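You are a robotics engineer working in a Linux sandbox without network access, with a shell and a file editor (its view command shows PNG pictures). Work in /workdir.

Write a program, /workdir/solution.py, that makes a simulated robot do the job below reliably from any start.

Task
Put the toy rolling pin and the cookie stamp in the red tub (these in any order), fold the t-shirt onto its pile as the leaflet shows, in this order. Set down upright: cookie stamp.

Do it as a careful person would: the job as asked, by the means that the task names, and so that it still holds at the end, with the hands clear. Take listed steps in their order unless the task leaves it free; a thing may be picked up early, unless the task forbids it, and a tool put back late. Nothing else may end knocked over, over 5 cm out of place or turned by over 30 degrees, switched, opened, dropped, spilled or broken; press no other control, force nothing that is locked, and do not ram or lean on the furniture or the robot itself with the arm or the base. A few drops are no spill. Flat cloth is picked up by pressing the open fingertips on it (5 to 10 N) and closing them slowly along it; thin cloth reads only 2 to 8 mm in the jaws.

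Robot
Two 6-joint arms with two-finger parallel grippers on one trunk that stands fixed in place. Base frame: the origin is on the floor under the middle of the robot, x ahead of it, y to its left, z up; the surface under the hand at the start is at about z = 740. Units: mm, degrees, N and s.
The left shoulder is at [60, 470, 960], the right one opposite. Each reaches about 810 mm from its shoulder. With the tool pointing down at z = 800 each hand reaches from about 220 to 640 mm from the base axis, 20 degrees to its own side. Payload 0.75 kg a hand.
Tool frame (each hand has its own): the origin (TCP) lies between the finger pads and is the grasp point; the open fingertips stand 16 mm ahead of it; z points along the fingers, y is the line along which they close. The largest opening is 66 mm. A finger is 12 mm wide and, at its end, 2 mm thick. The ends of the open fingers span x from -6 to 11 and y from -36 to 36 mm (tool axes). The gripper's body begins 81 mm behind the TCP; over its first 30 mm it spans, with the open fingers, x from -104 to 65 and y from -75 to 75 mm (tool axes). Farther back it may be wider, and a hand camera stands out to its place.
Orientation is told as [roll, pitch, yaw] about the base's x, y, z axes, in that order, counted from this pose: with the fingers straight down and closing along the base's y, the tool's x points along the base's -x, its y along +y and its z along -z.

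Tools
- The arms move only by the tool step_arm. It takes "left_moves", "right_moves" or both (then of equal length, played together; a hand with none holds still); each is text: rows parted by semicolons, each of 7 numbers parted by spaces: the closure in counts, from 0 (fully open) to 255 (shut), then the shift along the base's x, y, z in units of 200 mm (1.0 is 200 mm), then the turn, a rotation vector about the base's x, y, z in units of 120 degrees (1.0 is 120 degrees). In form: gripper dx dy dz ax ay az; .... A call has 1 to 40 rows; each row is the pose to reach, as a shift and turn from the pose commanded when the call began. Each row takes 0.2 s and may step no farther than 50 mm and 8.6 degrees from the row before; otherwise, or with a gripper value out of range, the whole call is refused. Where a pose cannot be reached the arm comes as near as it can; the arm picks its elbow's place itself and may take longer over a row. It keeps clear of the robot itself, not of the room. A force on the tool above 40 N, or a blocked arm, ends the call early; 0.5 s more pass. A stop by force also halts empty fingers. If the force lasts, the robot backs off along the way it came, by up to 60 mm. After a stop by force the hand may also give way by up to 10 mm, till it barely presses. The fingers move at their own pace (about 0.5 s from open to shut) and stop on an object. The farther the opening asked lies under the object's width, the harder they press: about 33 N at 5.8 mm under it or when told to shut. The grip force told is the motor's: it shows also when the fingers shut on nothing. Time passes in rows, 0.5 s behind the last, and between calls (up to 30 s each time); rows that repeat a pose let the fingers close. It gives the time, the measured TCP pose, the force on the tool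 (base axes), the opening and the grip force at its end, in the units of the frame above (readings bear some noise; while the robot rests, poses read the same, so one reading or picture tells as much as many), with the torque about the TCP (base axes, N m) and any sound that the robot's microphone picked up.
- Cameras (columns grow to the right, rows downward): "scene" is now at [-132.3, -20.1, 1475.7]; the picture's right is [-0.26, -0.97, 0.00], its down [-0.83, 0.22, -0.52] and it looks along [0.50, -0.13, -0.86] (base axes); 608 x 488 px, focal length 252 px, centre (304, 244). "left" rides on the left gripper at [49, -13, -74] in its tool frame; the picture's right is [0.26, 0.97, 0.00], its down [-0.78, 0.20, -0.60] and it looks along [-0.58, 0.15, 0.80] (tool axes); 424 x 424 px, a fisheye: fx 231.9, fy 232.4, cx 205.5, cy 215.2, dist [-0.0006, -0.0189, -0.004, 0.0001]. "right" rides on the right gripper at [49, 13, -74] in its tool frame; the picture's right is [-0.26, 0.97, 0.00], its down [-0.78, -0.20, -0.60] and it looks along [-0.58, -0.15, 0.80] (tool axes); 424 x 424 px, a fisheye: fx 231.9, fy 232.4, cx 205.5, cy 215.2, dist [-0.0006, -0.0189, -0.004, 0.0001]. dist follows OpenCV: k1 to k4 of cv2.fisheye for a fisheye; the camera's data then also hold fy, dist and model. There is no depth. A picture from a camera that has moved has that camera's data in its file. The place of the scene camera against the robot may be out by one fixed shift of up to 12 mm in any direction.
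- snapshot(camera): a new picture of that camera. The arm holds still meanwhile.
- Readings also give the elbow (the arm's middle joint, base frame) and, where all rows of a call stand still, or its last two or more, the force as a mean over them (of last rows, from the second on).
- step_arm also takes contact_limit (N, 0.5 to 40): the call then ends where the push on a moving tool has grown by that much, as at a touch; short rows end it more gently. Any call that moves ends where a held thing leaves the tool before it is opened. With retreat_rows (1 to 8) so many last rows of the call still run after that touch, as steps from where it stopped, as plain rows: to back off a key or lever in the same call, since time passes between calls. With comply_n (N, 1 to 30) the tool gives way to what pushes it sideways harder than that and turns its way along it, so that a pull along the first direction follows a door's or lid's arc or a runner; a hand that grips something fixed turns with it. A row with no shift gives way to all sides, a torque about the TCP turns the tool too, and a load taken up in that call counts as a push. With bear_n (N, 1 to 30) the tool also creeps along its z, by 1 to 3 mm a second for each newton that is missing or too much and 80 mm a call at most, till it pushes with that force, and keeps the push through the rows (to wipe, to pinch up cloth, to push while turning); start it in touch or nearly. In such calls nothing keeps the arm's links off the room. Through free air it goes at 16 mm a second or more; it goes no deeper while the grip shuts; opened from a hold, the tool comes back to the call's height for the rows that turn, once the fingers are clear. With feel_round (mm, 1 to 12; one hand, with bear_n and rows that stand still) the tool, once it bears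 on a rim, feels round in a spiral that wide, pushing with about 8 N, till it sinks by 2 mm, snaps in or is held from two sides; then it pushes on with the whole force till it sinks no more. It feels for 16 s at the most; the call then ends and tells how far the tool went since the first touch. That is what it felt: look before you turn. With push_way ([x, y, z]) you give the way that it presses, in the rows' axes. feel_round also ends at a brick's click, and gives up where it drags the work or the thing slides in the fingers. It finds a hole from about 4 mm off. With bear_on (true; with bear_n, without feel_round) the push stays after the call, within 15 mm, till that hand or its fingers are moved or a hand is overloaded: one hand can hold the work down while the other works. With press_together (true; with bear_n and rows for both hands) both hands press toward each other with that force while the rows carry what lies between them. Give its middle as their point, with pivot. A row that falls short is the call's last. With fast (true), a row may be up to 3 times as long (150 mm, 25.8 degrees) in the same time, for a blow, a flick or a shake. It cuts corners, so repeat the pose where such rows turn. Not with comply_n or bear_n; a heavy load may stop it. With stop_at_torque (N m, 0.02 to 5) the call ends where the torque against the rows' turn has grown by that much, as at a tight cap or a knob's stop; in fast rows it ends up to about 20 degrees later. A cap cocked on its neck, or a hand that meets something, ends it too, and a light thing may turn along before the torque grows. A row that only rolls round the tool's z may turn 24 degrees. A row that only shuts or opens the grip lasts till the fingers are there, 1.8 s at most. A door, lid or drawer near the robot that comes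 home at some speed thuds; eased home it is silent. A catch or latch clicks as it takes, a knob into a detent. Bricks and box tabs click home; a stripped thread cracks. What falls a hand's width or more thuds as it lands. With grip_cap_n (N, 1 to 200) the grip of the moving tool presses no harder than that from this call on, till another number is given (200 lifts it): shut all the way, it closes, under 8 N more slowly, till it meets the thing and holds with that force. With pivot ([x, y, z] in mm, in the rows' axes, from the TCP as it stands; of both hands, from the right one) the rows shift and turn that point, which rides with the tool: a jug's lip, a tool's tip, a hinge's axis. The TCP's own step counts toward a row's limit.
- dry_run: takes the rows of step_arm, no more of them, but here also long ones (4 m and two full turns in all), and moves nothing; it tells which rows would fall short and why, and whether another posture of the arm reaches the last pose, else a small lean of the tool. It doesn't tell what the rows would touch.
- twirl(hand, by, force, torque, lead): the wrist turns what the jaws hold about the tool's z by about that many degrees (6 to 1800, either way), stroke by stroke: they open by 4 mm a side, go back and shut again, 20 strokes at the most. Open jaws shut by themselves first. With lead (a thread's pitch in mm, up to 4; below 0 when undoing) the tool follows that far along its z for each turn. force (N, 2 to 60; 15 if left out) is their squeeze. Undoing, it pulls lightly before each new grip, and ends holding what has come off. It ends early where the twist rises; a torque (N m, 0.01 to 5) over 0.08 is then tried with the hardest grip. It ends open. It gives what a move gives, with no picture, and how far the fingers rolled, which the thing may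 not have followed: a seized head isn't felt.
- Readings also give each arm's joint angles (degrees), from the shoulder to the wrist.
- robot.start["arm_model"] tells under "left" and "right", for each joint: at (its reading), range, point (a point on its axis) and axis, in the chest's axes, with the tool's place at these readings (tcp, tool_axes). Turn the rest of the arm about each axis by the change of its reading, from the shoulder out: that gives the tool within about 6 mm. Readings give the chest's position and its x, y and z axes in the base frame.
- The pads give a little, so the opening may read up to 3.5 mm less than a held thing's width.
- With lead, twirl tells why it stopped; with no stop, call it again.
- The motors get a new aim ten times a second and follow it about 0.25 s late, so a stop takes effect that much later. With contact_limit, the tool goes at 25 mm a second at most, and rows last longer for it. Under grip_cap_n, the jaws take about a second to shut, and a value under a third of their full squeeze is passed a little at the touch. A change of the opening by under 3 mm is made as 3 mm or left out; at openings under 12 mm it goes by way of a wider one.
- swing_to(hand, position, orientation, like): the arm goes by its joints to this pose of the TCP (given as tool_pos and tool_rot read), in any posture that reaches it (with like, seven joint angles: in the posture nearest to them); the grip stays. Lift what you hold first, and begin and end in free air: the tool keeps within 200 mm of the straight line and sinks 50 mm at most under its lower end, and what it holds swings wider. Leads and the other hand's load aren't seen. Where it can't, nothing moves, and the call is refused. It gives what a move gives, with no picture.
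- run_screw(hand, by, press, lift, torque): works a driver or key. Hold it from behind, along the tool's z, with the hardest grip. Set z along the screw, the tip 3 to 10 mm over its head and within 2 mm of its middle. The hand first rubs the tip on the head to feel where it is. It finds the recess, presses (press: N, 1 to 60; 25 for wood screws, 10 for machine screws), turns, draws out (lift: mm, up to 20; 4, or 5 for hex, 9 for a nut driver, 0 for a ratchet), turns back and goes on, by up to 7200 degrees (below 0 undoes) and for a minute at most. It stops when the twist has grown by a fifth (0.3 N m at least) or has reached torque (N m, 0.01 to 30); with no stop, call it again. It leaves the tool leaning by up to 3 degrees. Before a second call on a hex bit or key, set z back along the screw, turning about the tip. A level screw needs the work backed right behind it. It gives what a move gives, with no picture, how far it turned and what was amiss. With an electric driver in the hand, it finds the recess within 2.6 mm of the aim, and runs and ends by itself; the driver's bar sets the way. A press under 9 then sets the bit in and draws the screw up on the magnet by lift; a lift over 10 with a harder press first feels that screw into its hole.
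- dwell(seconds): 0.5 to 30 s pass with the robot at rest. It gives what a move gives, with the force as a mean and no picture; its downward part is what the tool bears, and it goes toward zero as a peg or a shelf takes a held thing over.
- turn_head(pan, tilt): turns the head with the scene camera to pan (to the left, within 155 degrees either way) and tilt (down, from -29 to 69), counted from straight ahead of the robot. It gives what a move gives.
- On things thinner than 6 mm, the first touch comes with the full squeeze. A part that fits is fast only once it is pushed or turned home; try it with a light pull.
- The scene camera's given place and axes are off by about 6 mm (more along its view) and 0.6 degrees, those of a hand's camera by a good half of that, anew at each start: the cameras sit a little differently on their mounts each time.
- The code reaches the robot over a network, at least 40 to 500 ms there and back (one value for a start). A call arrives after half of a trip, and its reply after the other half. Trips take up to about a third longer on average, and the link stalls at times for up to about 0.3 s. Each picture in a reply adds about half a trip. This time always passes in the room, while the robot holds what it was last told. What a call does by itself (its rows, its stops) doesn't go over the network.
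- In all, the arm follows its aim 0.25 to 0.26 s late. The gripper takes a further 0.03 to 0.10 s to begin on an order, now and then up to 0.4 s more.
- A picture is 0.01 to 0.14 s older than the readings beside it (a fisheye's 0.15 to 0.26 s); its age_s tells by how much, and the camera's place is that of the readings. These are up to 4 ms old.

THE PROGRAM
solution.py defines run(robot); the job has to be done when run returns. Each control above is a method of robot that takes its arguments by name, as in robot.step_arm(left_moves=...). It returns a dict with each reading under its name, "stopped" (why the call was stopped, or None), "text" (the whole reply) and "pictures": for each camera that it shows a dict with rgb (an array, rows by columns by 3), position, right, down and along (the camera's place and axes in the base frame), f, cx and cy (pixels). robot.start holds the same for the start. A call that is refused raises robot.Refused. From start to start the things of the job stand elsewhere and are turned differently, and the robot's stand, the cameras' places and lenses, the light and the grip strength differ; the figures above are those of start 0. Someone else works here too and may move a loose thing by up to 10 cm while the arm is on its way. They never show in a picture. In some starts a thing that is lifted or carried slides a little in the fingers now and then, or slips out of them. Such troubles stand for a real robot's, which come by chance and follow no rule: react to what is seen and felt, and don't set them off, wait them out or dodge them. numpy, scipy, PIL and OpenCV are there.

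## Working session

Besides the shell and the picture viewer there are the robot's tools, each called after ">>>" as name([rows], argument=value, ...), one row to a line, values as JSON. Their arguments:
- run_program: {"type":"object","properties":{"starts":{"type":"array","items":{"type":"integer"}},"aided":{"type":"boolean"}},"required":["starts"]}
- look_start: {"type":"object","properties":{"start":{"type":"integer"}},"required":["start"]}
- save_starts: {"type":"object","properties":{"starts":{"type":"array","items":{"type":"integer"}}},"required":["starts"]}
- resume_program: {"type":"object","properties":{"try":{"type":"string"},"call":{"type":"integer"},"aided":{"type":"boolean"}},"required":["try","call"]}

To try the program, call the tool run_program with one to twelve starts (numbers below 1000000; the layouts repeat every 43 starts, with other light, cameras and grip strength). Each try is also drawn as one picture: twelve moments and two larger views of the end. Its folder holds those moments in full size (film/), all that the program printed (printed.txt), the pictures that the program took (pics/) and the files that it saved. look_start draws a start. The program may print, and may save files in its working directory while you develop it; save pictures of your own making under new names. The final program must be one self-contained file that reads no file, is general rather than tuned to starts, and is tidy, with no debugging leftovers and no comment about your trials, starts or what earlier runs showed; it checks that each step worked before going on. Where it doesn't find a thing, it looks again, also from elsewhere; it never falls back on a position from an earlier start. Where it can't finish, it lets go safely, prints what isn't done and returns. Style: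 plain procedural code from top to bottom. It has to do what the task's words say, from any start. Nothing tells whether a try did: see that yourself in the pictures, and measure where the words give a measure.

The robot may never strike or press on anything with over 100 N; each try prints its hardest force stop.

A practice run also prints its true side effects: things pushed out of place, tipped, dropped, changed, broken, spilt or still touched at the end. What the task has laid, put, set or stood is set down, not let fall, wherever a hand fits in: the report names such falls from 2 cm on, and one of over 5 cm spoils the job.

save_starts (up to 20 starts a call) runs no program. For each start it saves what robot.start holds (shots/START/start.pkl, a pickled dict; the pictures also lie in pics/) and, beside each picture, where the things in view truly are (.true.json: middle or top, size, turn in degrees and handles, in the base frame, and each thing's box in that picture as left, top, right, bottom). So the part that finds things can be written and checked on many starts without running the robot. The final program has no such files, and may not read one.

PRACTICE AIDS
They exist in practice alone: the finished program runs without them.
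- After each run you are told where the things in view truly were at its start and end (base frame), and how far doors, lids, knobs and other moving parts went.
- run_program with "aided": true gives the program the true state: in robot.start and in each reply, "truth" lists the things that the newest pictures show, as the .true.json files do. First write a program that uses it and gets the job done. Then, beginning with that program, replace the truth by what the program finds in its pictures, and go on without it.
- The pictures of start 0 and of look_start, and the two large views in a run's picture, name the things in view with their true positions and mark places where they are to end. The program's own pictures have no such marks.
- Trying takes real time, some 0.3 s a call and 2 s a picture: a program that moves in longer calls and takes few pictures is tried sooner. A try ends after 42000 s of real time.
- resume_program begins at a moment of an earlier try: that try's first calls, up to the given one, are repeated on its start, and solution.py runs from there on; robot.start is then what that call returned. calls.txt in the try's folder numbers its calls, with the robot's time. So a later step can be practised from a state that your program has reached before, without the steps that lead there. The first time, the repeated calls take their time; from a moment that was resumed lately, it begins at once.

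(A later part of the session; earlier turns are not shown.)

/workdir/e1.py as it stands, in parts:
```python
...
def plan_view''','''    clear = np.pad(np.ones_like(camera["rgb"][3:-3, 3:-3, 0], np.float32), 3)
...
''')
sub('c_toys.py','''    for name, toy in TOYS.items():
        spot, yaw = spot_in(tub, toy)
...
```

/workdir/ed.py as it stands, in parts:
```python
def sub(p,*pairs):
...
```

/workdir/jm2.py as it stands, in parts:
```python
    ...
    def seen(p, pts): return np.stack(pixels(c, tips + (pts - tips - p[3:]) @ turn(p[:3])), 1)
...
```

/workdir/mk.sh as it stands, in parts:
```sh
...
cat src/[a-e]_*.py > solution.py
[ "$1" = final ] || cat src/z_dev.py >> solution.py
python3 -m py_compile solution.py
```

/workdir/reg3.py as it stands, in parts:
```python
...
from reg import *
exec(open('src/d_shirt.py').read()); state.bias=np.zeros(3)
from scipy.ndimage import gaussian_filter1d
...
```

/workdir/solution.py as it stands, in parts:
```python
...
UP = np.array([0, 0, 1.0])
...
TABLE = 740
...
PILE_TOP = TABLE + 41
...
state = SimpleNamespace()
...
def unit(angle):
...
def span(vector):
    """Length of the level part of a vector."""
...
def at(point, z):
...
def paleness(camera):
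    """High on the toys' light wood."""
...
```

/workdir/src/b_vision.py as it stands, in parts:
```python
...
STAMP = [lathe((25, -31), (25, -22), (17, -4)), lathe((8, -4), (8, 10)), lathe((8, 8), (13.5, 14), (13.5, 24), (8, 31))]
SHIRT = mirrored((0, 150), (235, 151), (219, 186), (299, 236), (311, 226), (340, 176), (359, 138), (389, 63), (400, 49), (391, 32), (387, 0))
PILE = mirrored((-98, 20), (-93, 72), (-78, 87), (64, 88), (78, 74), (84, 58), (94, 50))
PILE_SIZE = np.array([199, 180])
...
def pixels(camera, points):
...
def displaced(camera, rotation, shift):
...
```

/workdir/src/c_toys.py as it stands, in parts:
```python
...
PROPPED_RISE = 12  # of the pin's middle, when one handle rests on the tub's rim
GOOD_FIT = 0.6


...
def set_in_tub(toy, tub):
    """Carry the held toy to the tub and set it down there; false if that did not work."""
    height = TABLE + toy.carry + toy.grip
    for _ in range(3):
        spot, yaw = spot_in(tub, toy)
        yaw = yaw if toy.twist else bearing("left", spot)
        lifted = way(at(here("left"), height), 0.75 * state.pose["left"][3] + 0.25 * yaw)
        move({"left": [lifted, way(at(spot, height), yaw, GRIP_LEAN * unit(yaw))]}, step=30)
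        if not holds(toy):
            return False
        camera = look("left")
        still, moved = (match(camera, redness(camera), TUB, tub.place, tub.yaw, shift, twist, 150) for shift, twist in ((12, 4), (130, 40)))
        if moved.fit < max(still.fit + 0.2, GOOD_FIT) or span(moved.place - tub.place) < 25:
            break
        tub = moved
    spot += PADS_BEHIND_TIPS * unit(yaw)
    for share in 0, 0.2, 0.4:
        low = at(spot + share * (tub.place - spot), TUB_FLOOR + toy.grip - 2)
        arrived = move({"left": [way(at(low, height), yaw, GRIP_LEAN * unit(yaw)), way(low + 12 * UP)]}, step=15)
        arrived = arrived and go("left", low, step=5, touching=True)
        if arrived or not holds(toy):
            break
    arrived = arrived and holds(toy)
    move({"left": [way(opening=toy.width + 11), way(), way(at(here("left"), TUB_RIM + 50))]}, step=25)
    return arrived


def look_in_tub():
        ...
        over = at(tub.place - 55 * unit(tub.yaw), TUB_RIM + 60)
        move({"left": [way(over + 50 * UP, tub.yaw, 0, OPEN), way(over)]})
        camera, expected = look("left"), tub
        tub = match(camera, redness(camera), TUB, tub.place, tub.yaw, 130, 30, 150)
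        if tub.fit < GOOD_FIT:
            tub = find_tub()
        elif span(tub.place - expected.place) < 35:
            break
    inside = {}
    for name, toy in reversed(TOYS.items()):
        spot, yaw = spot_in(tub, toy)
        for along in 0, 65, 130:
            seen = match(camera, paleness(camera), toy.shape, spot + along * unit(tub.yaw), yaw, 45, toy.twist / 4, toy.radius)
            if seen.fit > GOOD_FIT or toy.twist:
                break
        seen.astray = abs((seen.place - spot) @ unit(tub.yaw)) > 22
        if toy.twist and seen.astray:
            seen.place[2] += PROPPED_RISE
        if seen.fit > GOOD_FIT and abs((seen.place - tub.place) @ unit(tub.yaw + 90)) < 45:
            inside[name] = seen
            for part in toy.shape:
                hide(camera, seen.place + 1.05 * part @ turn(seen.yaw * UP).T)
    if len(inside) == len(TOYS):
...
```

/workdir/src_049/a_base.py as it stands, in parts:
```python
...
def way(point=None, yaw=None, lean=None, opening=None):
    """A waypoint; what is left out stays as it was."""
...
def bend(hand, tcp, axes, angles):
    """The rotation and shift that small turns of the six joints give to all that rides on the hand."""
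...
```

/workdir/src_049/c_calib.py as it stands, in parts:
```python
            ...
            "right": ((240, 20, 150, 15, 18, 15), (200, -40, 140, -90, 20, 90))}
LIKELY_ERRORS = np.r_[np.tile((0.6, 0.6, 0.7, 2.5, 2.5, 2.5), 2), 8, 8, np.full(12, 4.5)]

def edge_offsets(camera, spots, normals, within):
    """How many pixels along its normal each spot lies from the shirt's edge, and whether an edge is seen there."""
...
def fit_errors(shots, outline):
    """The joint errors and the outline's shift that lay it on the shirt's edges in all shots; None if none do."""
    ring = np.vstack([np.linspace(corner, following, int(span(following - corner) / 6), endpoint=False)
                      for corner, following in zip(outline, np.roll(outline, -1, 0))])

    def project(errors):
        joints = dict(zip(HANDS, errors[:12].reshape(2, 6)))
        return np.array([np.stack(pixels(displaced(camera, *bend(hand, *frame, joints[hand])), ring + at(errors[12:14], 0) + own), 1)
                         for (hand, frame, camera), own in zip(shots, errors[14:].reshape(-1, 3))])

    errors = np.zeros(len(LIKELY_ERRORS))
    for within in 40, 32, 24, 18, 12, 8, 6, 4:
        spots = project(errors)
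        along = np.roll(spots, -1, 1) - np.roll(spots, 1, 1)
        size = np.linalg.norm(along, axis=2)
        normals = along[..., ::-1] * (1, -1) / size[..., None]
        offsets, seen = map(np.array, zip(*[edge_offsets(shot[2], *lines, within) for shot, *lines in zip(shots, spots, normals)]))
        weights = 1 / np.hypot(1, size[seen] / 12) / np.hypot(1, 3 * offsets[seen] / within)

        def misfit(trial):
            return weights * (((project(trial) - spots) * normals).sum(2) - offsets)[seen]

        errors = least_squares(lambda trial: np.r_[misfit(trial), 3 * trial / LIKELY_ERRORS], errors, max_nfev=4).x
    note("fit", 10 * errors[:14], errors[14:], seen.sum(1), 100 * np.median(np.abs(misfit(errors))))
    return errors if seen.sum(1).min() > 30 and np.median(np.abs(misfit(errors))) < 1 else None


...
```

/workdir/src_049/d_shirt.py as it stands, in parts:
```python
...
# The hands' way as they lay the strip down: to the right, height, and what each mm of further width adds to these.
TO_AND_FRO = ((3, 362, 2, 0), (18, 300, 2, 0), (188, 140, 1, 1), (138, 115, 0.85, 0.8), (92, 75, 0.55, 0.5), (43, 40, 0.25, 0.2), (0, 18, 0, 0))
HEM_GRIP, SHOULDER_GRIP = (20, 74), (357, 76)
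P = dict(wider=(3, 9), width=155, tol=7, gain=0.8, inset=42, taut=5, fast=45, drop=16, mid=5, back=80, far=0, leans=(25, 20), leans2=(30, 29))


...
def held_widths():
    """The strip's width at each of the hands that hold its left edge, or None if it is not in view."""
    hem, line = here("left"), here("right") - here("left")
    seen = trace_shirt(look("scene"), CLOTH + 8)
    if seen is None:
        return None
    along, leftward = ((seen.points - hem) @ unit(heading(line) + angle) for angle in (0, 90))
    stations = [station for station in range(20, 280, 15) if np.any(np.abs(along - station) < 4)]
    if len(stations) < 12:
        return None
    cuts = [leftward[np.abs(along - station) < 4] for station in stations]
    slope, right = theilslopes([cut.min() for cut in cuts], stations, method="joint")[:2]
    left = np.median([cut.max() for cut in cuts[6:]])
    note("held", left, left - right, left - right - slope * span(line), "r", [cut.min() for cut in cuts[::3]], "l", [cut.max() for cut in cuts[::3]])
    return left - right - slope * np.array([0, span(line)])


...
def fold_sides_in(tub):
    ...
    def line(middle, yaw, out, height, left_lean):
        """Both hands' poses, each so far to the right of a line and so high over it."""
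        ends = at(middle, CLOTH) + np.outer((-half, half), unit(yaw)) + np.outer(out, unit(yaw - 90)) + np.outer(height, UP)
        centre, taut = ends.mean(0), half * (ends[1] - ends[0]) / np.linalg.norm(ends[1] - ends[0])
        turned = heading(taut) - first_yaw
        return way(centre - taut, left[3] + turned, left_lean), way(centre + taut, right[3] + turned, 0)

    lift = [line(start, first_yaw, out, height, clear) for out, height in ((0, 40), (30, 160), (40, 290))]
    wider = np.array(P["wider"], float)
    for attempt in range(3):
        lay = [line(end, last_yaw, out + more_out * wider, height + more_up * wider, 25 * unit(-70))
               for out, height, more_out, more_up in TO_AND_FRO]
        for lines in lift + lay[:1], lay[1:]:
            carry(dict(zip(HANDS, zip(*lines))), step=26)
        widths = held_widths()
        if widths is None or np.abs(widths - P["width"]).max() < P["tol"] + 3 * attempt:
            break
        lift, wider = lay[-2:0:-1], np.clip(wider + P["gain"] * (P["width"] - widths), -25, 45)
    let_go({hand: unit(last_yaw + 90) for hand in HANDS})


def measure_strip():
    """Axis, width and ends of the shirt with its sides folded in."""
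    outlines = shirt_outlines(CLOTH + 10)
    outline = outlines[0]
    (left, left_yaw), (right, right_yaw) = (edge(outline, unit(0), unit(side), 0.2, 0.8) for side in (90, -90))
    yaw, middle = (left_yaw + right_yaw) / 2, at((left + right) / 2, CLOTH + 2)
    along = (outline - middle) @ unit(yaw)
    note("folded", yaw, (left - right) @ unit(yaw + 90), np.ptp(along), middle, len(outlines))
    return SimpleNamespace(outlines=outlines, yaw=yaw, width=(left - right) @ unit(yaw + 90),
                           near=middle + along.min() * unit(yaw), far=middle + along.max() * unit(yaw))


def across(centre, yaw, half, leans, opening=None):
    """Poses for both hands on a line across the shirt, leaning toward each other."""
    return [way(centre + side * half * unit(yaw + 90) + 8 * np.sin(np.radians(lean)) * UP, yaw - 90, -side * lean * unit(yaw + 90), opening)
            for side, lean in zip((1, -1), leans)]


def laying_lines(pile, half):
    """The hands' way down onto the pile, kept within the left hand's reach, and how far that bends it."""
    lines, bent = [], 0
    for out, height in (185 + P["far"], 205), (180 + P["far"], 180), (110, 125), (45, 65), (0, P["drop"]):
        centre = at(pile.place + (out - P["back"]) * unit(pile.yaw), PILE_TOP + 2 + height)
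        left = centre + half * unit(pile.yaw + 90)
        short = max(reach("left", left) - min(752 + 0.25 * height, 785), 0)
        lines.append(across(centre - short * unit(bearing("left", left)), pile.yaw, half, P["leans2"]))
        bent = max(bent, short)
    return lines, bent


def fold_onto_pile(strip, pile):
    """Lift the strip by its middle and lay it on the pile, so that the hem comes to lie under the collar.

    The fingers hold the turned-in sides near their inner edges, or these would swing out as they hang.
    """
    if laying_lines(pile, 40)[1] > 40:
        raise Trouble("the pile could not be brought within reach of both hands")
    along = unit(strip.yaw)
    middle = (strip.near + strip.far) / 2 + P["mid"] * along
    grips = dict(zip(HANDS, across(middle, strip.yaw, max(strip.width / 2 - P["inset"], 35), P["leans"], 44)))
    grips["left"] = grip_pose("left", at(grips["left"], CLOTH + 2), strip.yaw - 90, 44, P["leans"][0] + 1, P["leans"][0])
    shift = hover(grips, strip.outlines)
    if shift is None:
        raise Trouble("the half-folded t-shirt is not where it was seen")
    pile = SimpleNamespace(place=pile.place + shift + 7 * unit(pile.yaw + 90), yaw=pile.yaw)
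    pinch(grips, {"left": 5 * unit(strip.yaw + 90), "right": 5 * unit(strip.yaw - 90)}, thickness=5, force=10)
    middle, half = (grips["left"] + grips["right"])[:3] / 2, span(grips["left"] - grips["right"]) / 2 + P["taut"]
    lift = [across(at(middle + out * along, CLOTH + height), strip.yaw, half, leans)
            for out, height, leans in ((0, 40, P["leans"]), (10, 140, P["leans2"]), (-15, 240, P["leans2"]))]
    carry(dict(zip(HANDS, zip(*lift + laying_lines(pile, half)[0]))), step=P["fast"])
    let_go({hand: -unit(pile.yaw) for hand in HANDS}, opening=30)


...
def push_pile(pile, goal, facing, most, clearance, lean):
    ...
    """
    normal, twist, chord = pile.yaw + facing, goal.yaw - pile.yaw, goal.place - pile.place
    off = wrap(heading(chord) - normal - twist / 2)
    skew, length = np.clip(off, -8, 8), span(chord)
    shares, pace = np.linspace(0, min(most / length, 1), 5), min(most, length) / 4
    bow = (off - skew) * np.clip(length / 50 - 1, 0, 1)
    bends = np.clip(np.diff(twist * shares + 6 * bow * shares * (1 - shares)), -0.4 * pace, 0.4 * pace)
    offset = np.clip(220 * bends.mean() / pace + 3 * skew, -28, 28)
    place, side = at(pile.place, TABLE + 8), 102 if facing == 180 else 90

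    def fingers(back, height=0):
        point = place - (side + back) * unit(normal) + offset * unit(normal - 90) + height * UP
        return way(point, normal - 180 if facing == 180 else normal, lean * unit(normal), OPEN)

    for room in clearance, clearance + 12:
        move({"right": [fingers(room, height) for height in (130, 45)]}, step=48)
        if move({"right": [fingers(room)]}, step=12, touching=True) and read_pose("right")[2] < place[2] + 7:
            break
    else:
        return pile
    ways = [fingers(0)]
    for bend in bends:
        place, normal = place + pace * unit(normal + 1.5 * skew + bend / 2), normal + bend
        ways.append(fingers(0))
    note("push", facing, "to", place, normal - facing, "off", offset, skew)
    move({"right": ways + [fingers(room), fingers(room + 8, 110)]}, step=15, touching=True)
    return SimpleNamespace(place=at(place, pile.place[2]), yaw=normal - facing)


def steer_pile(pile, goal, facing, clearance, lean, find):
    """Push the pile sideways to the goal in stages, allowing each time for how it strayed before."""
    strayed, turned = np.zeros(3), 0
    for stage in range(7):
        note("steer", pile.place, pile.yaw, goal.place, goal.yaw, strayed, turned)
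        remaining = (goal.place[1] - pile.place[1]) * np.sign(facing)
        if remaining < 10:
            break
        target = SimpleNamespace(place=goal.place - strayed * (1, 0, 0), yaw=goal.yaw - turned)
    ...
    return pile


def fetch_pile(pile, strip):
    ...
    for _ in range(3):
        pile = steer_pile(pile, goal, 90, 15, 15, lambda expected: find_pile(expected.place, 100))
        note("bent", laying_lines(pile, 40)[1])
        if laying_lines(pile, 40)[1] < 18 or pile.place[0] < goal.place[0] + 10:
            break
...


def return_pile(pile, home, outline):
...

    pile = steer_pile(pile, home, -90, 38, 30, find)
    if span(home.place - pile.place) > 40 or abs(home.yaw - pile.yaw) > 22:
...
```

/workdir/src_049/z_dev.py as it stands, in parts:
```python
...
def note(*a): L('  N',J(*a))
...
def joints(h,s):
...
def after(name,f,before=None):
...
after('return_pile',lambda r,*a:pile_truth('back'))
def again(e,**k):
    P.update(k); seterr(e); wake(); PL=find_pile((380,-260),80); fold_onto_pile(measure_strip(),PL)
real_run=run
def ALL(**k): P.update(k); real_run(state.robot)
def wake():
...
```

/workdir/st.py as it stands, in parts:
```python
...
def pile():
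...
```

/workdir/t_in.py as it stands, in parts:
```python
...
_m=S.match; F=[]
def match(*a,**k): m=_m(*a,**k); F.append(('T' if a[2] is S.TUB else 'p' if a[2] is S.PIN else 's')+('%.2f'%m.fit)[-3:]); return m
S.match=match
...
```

View /workdir/v/a.png

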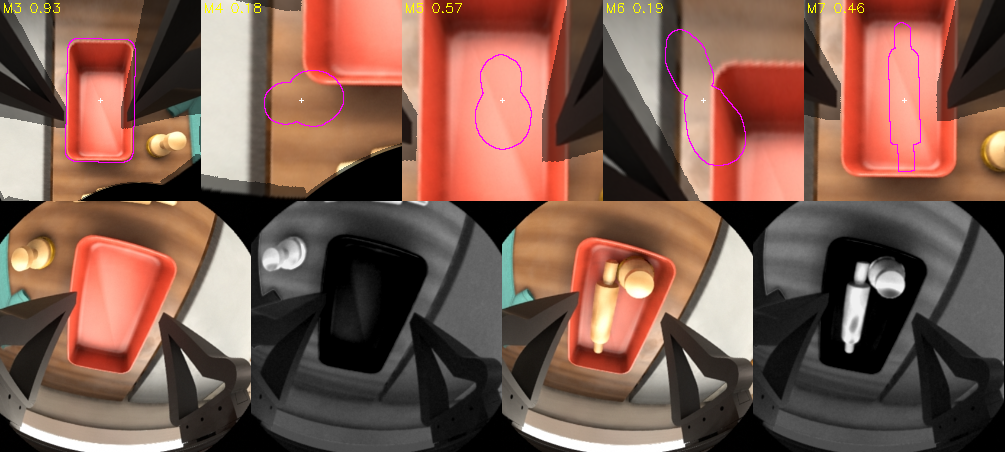

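```bash
cd /workdir && cat > e2.py <<'E'
from ed import *
sub('c_toys.py','''    inside = {}
''','''    inside, pale = {}, np.maximum(paleness(camera), TUB_SHEEN)
''','''seen = match(camera, paleness(camera), toy.shape, spot + along''','''seen = match(camera, pale, toy.shape, spot + along''',
'''GOOD_FIT = 0.6
''','''TUB_SHEEN = 18  # the paleness that light on the tub's floor may have
GOOD_FIT = 0.6
''')
sub('d_shirt.py',
'''P = dict(wider=(3, 9), width=155, tol=7, gain=0.8, inset=42, taut=5, fast=45, drop=16, mid=5, back=80, far=0, leans=(25, 20), leans2=(30, 29))
''','''STRIP_WIDTH = 153
# The hands' way as they lay the doubled strip on the pile: along the pile from its middle, and height over it.
ONTO_PILE = ((105, 207), (100, 182), (30, 127), (-35, 67), (-80, 18))
PINCH_LEANS, CARRY_LEANS = (25, 20), (30, 29)
''',
'''    wider = np.array(P["wider"], float)
''','''    wider = np.array([1.0, 7])
''',
'''np.abs(widths - P["width"]).max() < P["tol"] + 3 * attempt''','''np.abs(widths - STRIP_WIDTH).max() < 7 + 3 * attempt''',
'''wider + P["gain"] * (P["width"] - widths)''','''wider + 0.8 * (STRIP_WIDTH - widths)''',
'''    for out, height in (185 + P["far"], 205), (180 + P["far"], 180), (110, 125), (45, 65), (0, P["drop"]):
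        centre = at(pile.place + (out - P["back"]) * unit(pile.yaw), PILE_TOP + 2 + height)
''','''    for along, height in ONTO_PILE:
        centre = at(pile.place + along * unit(pile.yaw), PILE_TOP + height)
''',
'''min(752 + 0.25 * height, 785)''','''min(751.5 + 0.25 * height, 785)''',
'''pile.yaw, half, P["leans2"]))''','''pile.yaw, half, CARRY_LEANS))''',
'''+ P["mid"] * along''','''+ 5 * along''',
'''max(strip.width / 2 - P["inset"], 35), P["leans"], 44)''','''max(strip.width / 2 - 42, 35), PINCH_LEANS, 44)''',
'''44, P["leans"][0] + 1, P["leans"][0])''','''44, PINCH_LEANS[0] + 1, PINCH_LEANS[0])''',
'''shift + 7 * unit(pile.yaw + 90)''','''shift + 3 * unit(pile.yaw + 90)''',
'''/ 2 + P["taut"]''','''/ 2 + 5''',
'''((0, 40, P["leans"]), (10, 140, P["leans2"]), (-15, 240, P["leans2"]))''','''((0, 40, PINCH_LEANS), (10, 140, CARRY_LEANS), (-15, 240, CARRY_LEANS))''',
'''step=P["fast"]''','''step=45''',
'''    note("held", left, left - right, left - right - slope * span(line), "r", [cut.min() for cut in cuts[::3]], "l", [cut.max() for cut in cuts[::3]])
''','',
'''    note("folded", yaw, (left - right) @ unit(yaw + 90), np.ptp(along), middle, len(outlines))
''','',
'''    note("push", facing, "to", place, normal - facing, "off", offset, skew)
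''','',
'''        note("steer", pile.place, pile.yaw, goal.place, goal.yaw, strayed, turned)
''','',
'''        note("bent", laying_lines(pile, 40)[1])
''','',
'''at(pile.place, TABLE + 8), 102''','''at(pile.place, TABLE + 6 + lean / 7), 102''',
'''    ways = [fingers(0)]
''','''    if state.reply["right_wrist_force"][2] > 9:
        place += 3 * UP
    ways = [fingers(0)]
''',
'''def steer_pile(pile, goal, facing, clearance, lean, find):
    """Push the pile sideways to the goal in stages, allowing each time for how it strayed before."""''',
'''def steer_pile(pile, goal, near_enough, facing, clearance, lean, find):
    """Push the pile sideways to the goal in stages, allowing each time for how it strayed before."""''',
'''        if remaining < 10:''','''        if remaining < near_enough:''',
'''steer_pile(pile, goal, 90, 15, 15,''','''steer_pile(pile, goal, 10, 90, 15, 15,''',
'''steer_pile(pile, home, -90, 38, 30, find)''','''steer_pile(pile, home, 17, -90, 38, 30, find)''')
sub('c_calib.py','''    note("fit", 10 * errors[:14], errors[14:], seen.sum(1), 100 * np.median(np.abs(misfit(errors))))
''','')
sub('z_dev.py','''def again(e,**k):
    P.update(k); seterr''','''after('held_widths',lambda r:r is None or note('held',0,*r))
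after('measure_strip',lambda r:note('folded',r.yaw,r.width,span(r.far-r.near)))
after('push_pile',lambda r,p,g,f,*a:note('push',f,p.place,p.yaw,'to',r.place,r.yaw,'goal',g.place,g.yaw))
def again(e):
    seterr''','''def ALL(**k): P.update(k); real_run''','''def ALL(): real_run''')
E
python3 e2.py && ./mk.sh final && grep -nE 'note\(|P\[' solution.py; python3 -m pyflakes solution.py 2>&1 | head; awk 'length>130' solution.py | wc -l; python3 t_in.py
```

```text
python3.13: No module named pyflakes
6
047_start0 | T.94 p.18 s.15 s.03 s.03  | T.92 p.30 s.71 c | T.92 p.76 s.73 rc 
047_start1 | T.87 p.20 s.16 s.31 s.39  | T.87 p.25 s.75 c | T.89 p.78 s.73 rc 
047_start11 | T.90 p.05 s.05 s.00 s.00  | T.89 p.30 s.67 c | T.85 p.73 s.63 rc 
047_start13 | T.92 p.06 s.23 s.07 s.03  | T.88 p.25 s.68 c | T.86 p.73 s.69 rc 
047_start21 | T.94 p.09 s.17 s.17 s.09  | T.92 p.29 s.76 c | T.91 p.79 s.73 rc 
047_start26 | T.93 p.24 s.14 s.00 s.04  | T.91 p.28 s.67 c | T.91 p.74 s.68 rc 
047_start3 | T.92 p.03 s.25 s.06 s.00  | T.93 p.28 s.71 c | T.92 p.76 s.71 rc 
047_start9 | T.91 p.15 s.12 s.14 s.11  | T.89 p.32 s.73 c | T.89 p.76 s.72 rc 
049_start12 | T.94 p.17 s.12 s.12 s.28  | T.91 p.28 s.68 c | T.90 p.80 s.67 rc 
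049_start16 | T.93 p.17 s.19 s.34 s.27  | T.92 p.25 s.70 c | T.91 p.77 s.68 rc 
049_start17 | T.95 p.11 s.16 s.11 s.26  | T.93 p.32 s.76 c | T.92 p.71 s.74 rc 
049_start19 | T.90 p.01 s.00 s.00 s.02  | T.86 p.30 s.79 c | T.86 p.80 s.73 rc 
049_start2 | T.85 p.03 s.16 s.00 s.00  | T.88 p.30 s.68 c | T.85 p.74 s.68 rc 
049_start23 | T.72 p.23 s.21 s.36 s.30  | T.85 p.29 s.74 c | T.87 p.76 s.72 rc 
049_start24 | T.67 p.10 s.01 s.00 s.00  | T.68 p.27 s.69 c | T.66 p.69 s.16 s.73 rc 
049_start4 | T.89 p.05 s.20 s.00 s.00  | T.89 p.29 s.70 c | T.87 p.69 s.67 rc 
049_start5 | T.90 p.00 s.11 s.09 s.14  | T.89 p.28 s.72 c | T.88 p.77 s.66 rc 
049_start7 | T.95 p.23 s.15 s.04 s.09  | T.91 p.32 s.77 c | T.92 p.81 s.77 rc 
```

```bash
cd /workdir && cat > e3.py <<'E'
from ed import *
sub('c_toys.py','''    inside, pale = {}, np.maximum(paleness(camera), TUB_SHEEN)
''','''    inside, pale = {}, paleness(camera)
''','''            if seen.fit > GOOD_FIT or toy.twist:
''','''            seen.fit *= plan_view(camera, pale, seen.place, 4, 2).mean() > TUB_SHEEN
            if seen.fit > GOOD_FIT or toy.twist:
''','TUB_SHEEN = 18','TUB_SHEEN = 22')
E
python3 e3.py && ./mk.sh final && sed -i "s/('%.2f'%m.fit)\[-3:\])/('%.2f'%m.fit)[-3:]+('' if a[2] is S.TUB or m.fit<.4 else ':%d'%S.plan_view(a[0],a[1],m.place,4,2).mean()))/" t_in.py && python3 t_in.py | sed -E 's/ [Tps]\.[0-3][0-9]//g'; awk 'length>130{print FILENAME": "FNR": "length}' src/[a-e]*.py
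```

```text
047_start0 | T.94  | T.92 s.82:56 c | T.92 p.83:56 s.84:56 rc 
047_start1 | T.87  | T.87 s.84:61 c | T.89 p.83:61 s.84:58 rc 
047_start11 | T.90  | T.89 s.85:39 c | T.85 p.75:38 s.79:39 rc 
047_start13 | T.92  | T.88 s.78:60 c | T.86 p.82:53 s.81:55 rc 
047_start21 | T.94  | T.92 s.88:52 c | T.91 p.87:46 s.87:50 rc 
047_start26 | T.93  | T.91 s.80:54 c | T.91 p.83:50 s.82:52 rc 
047_start3 | T.92  | T.93 s.83:46 c | T.92 p.82:52 s.83:48 rc 
047_start9 | T.91  | T.89 s.87:49 c | T.89 p.80:50 s.87:53 rc 
049_start12 | T.94  | T.91 s.84:47 c | T.90 p.88:43 s.83:43 rc 
049_start16 | T.93 p.46:11 s.57:9  | T.92 s.81:70 c | T.91 p.82:72 s.81:72 rc 
049_start17 | T.95  | T.93 s.87:57 c | T.92 p.78:54 s.86:57 rc 
049_start19 | T.90  | T.86 s.90:56 c | T.86 p.85:47 s.86:56 rc 
049_start2 | T.85  | T.88 s.85:45 c | T.85 p.89:41 s.84:44 rc 
049_start23 | T.72  | T.85 s.84:55 c | T.87 p.81:60 s.84:57 rc 
049_start24 | T.67  | T.68 s.87:38 c | T.66 p.79:38 s.90:25 rc 
049_start4 | T.89  | T.89 s.85:49 c | T.87 p.77:46 s.83:48 rc 
049_start5 | T.90  | T.89 s.86:48 c | T.88 p.85:41 s.84:44 rc 
049_start7 | T.95  | T.91 s.88:50 c | T.92 p.85:53 s.87:54 rc 
src/b_vision.py: 24: 141
src/c_calib.py: 27: 133
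src/c_calib.py: 36: 131
src/c_toys.py: 87: 140
src/d_shirt.py: 4: 144
src/d_shirt.py: 252: 140
```

```bash
cd /workdir && sed -i 's/TUB_SHEEN = 22/TUB_SHEEN = 16/' src/c_toys.py && n=0; for f in runs/*/log.txt; do if grep -qE 'set_in_tub' $f; then n=$((n+1)); s=$(grep -E '^#[0-9]+ .*set_in_tub' $f | sed -E 's/.* l \[[-0-9]+,[-0-9]+,([0-9]+),.* w (\S+) .*(!!.*)?/\1:\2/' | awk -F: '$1>820 && $2<12{printf "%s ",$0}'); [ -n "$s" ] && echo "$f $s"; fi; done; echo $n runs with toys; grep -lE 'leaves|left the|slip' runs/*/log.txt | head -20; grep -hE '!!' runs/0[34]*/log.txt | sed -E 's/^#[0-9]+ [0-9]+ \[[0-9]+\] (\S+) .*!! /\1 /; s/row [0-9]+/row/' | sort | uniq -c | sort -rn | head
```

```text
runs/024_start1/log.txt 825:0.0 
runs/024_start11/log.txt 825:0.0 
runs/025_start1/log.txt 825:0.0 
runs/030_start21/log.txt 825:0.0 
runs/036_start3/log.txt 825:0.0 
runs/045_start9/log.txt 825:0.0 
runs/047_start11/log.txt 825:0.0 
120 runs with toys
runs/007_start4/log.txt
runs/008_start10/log.txt
runs/009_start24/log.txt
runs/015_start21/log.txt
runs/021_start19/log.txt
runs/023_start19/log.txt
runs/024_start1/log.txt
runs/024_start11/log.txt
runs/025_start1/log.txt
runs/030_start21/log.txt
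runs/036_start3/log.txt
runs/045_start9/log.txt
runs/047_start11/log.txt
      4 set_in_tub<put_toys_in_tub stopped in row (left hand): the held thing left the tool; the commanded pose is now the measured one
      2 push_pile<fetch_pile stopped in row (right hand): the force on the tool passed its limit at 48 N (the readings are from after the stop); the commanded pose is now the measured one
      1 set_in_tub<put_toys_in_tub stopped in row (left hand): the force on the tool passed its limit at 44 N (the readings are from after the stop); the commanded pose is now the measured one
      1 push_pile<steer_pile stopped in row (right hand): the force on the tool passed its limit at 47 N (the readings are from after the stop); the commanded pose is now the measured one
      1 push_pile<fetch_pile stopped in row (right hand): the force on the tool passed its limit at 50 N (the readings are from after the stop); the commanded pose is now the measured one
      1 push_pile<fetch_pile stopped in row (right hand): the force on the tool passed its limit at 47 N (the readings are from after the stop); the commanded pose is now the measured one
```

```bash
cd /workdir && cat > e4.py <<'E'
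from ed import *
sub('b_vision.py','(311, 226), (340, 176), (359, 138), ','(311, 226), (340, 176),\n                 (359, 138), ')
sub('c_calib.py','''        return np.array([np.stack(pixels(displaced(camera, *bend(hand, *frame, joints[hand])), ring + at(errors[12:14], 0) + own), 1)
                         for (hand, frame, camera), own in zip(shots, errors[14:].reshape(-1, 3))])
''','''        cameras = [displaced(camera, *bend(hand, *frame, joints[hand])) for hand, frame, camera in shots]
        shifts = at(errors[12:14], 0) + errors[14:].reshape(-1, 3)
        return np.array([np.stack(pixels(camera, ring + shift), 1) for camera, shift in zip(cameras, shifts)])
''','''        offsets, seen = map(np.array, zip(*[edge_offsets(shot[2], *lines, within) for shot, *lines in zip(shots, spots, normals)]))
''','''        edges = [edge_offsets(shot[2], *lines, within) for shot, *lines in zip(shots, spots, normals)]
        offsets, seen = map(np.array, zip(*edges))
''','''LIKELY_ERRORS =''','''# The unknowns' usual sizes: six joints of each arm, the shirt's shift in x and y, and each picture's own shift.
LIKELY_ERRORS =''')
sub('c_toys.py','''tub.yaw, shift, twist, 150) for shift, twist in ((12, 4), (130, 40)))''','''tub.yaw, shift, twist, 150)
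                        for shift, twist in ((12, 4), (130, 40)))''')
sub('d_shirt.py','(138, 115, 0.85, 0.8), (92,','(138, 115, 0.85, 0.8),\n              (92,',
'''    return [way(centre + side * half * unit(yaw + 90) + 8 * np.sin(np.radians(lean)) * UP, yaw - 90, -side * lean * unit(yaw + 90), opening)
            for side, lean in zip((1, -1), leans)]
''','''    return [way(centre + half * side + 8 * np.sin(np.radians(lean)) * UP, yaw - 90, -lean * side, opening)
            for side, lean in zip((unit(yaw + 90), unit(yaw - 90)), leans)]
''')
E
python3 e4.py && ./mk.sh && ls q; cat default_job.txt
```

```text
ALL()
```

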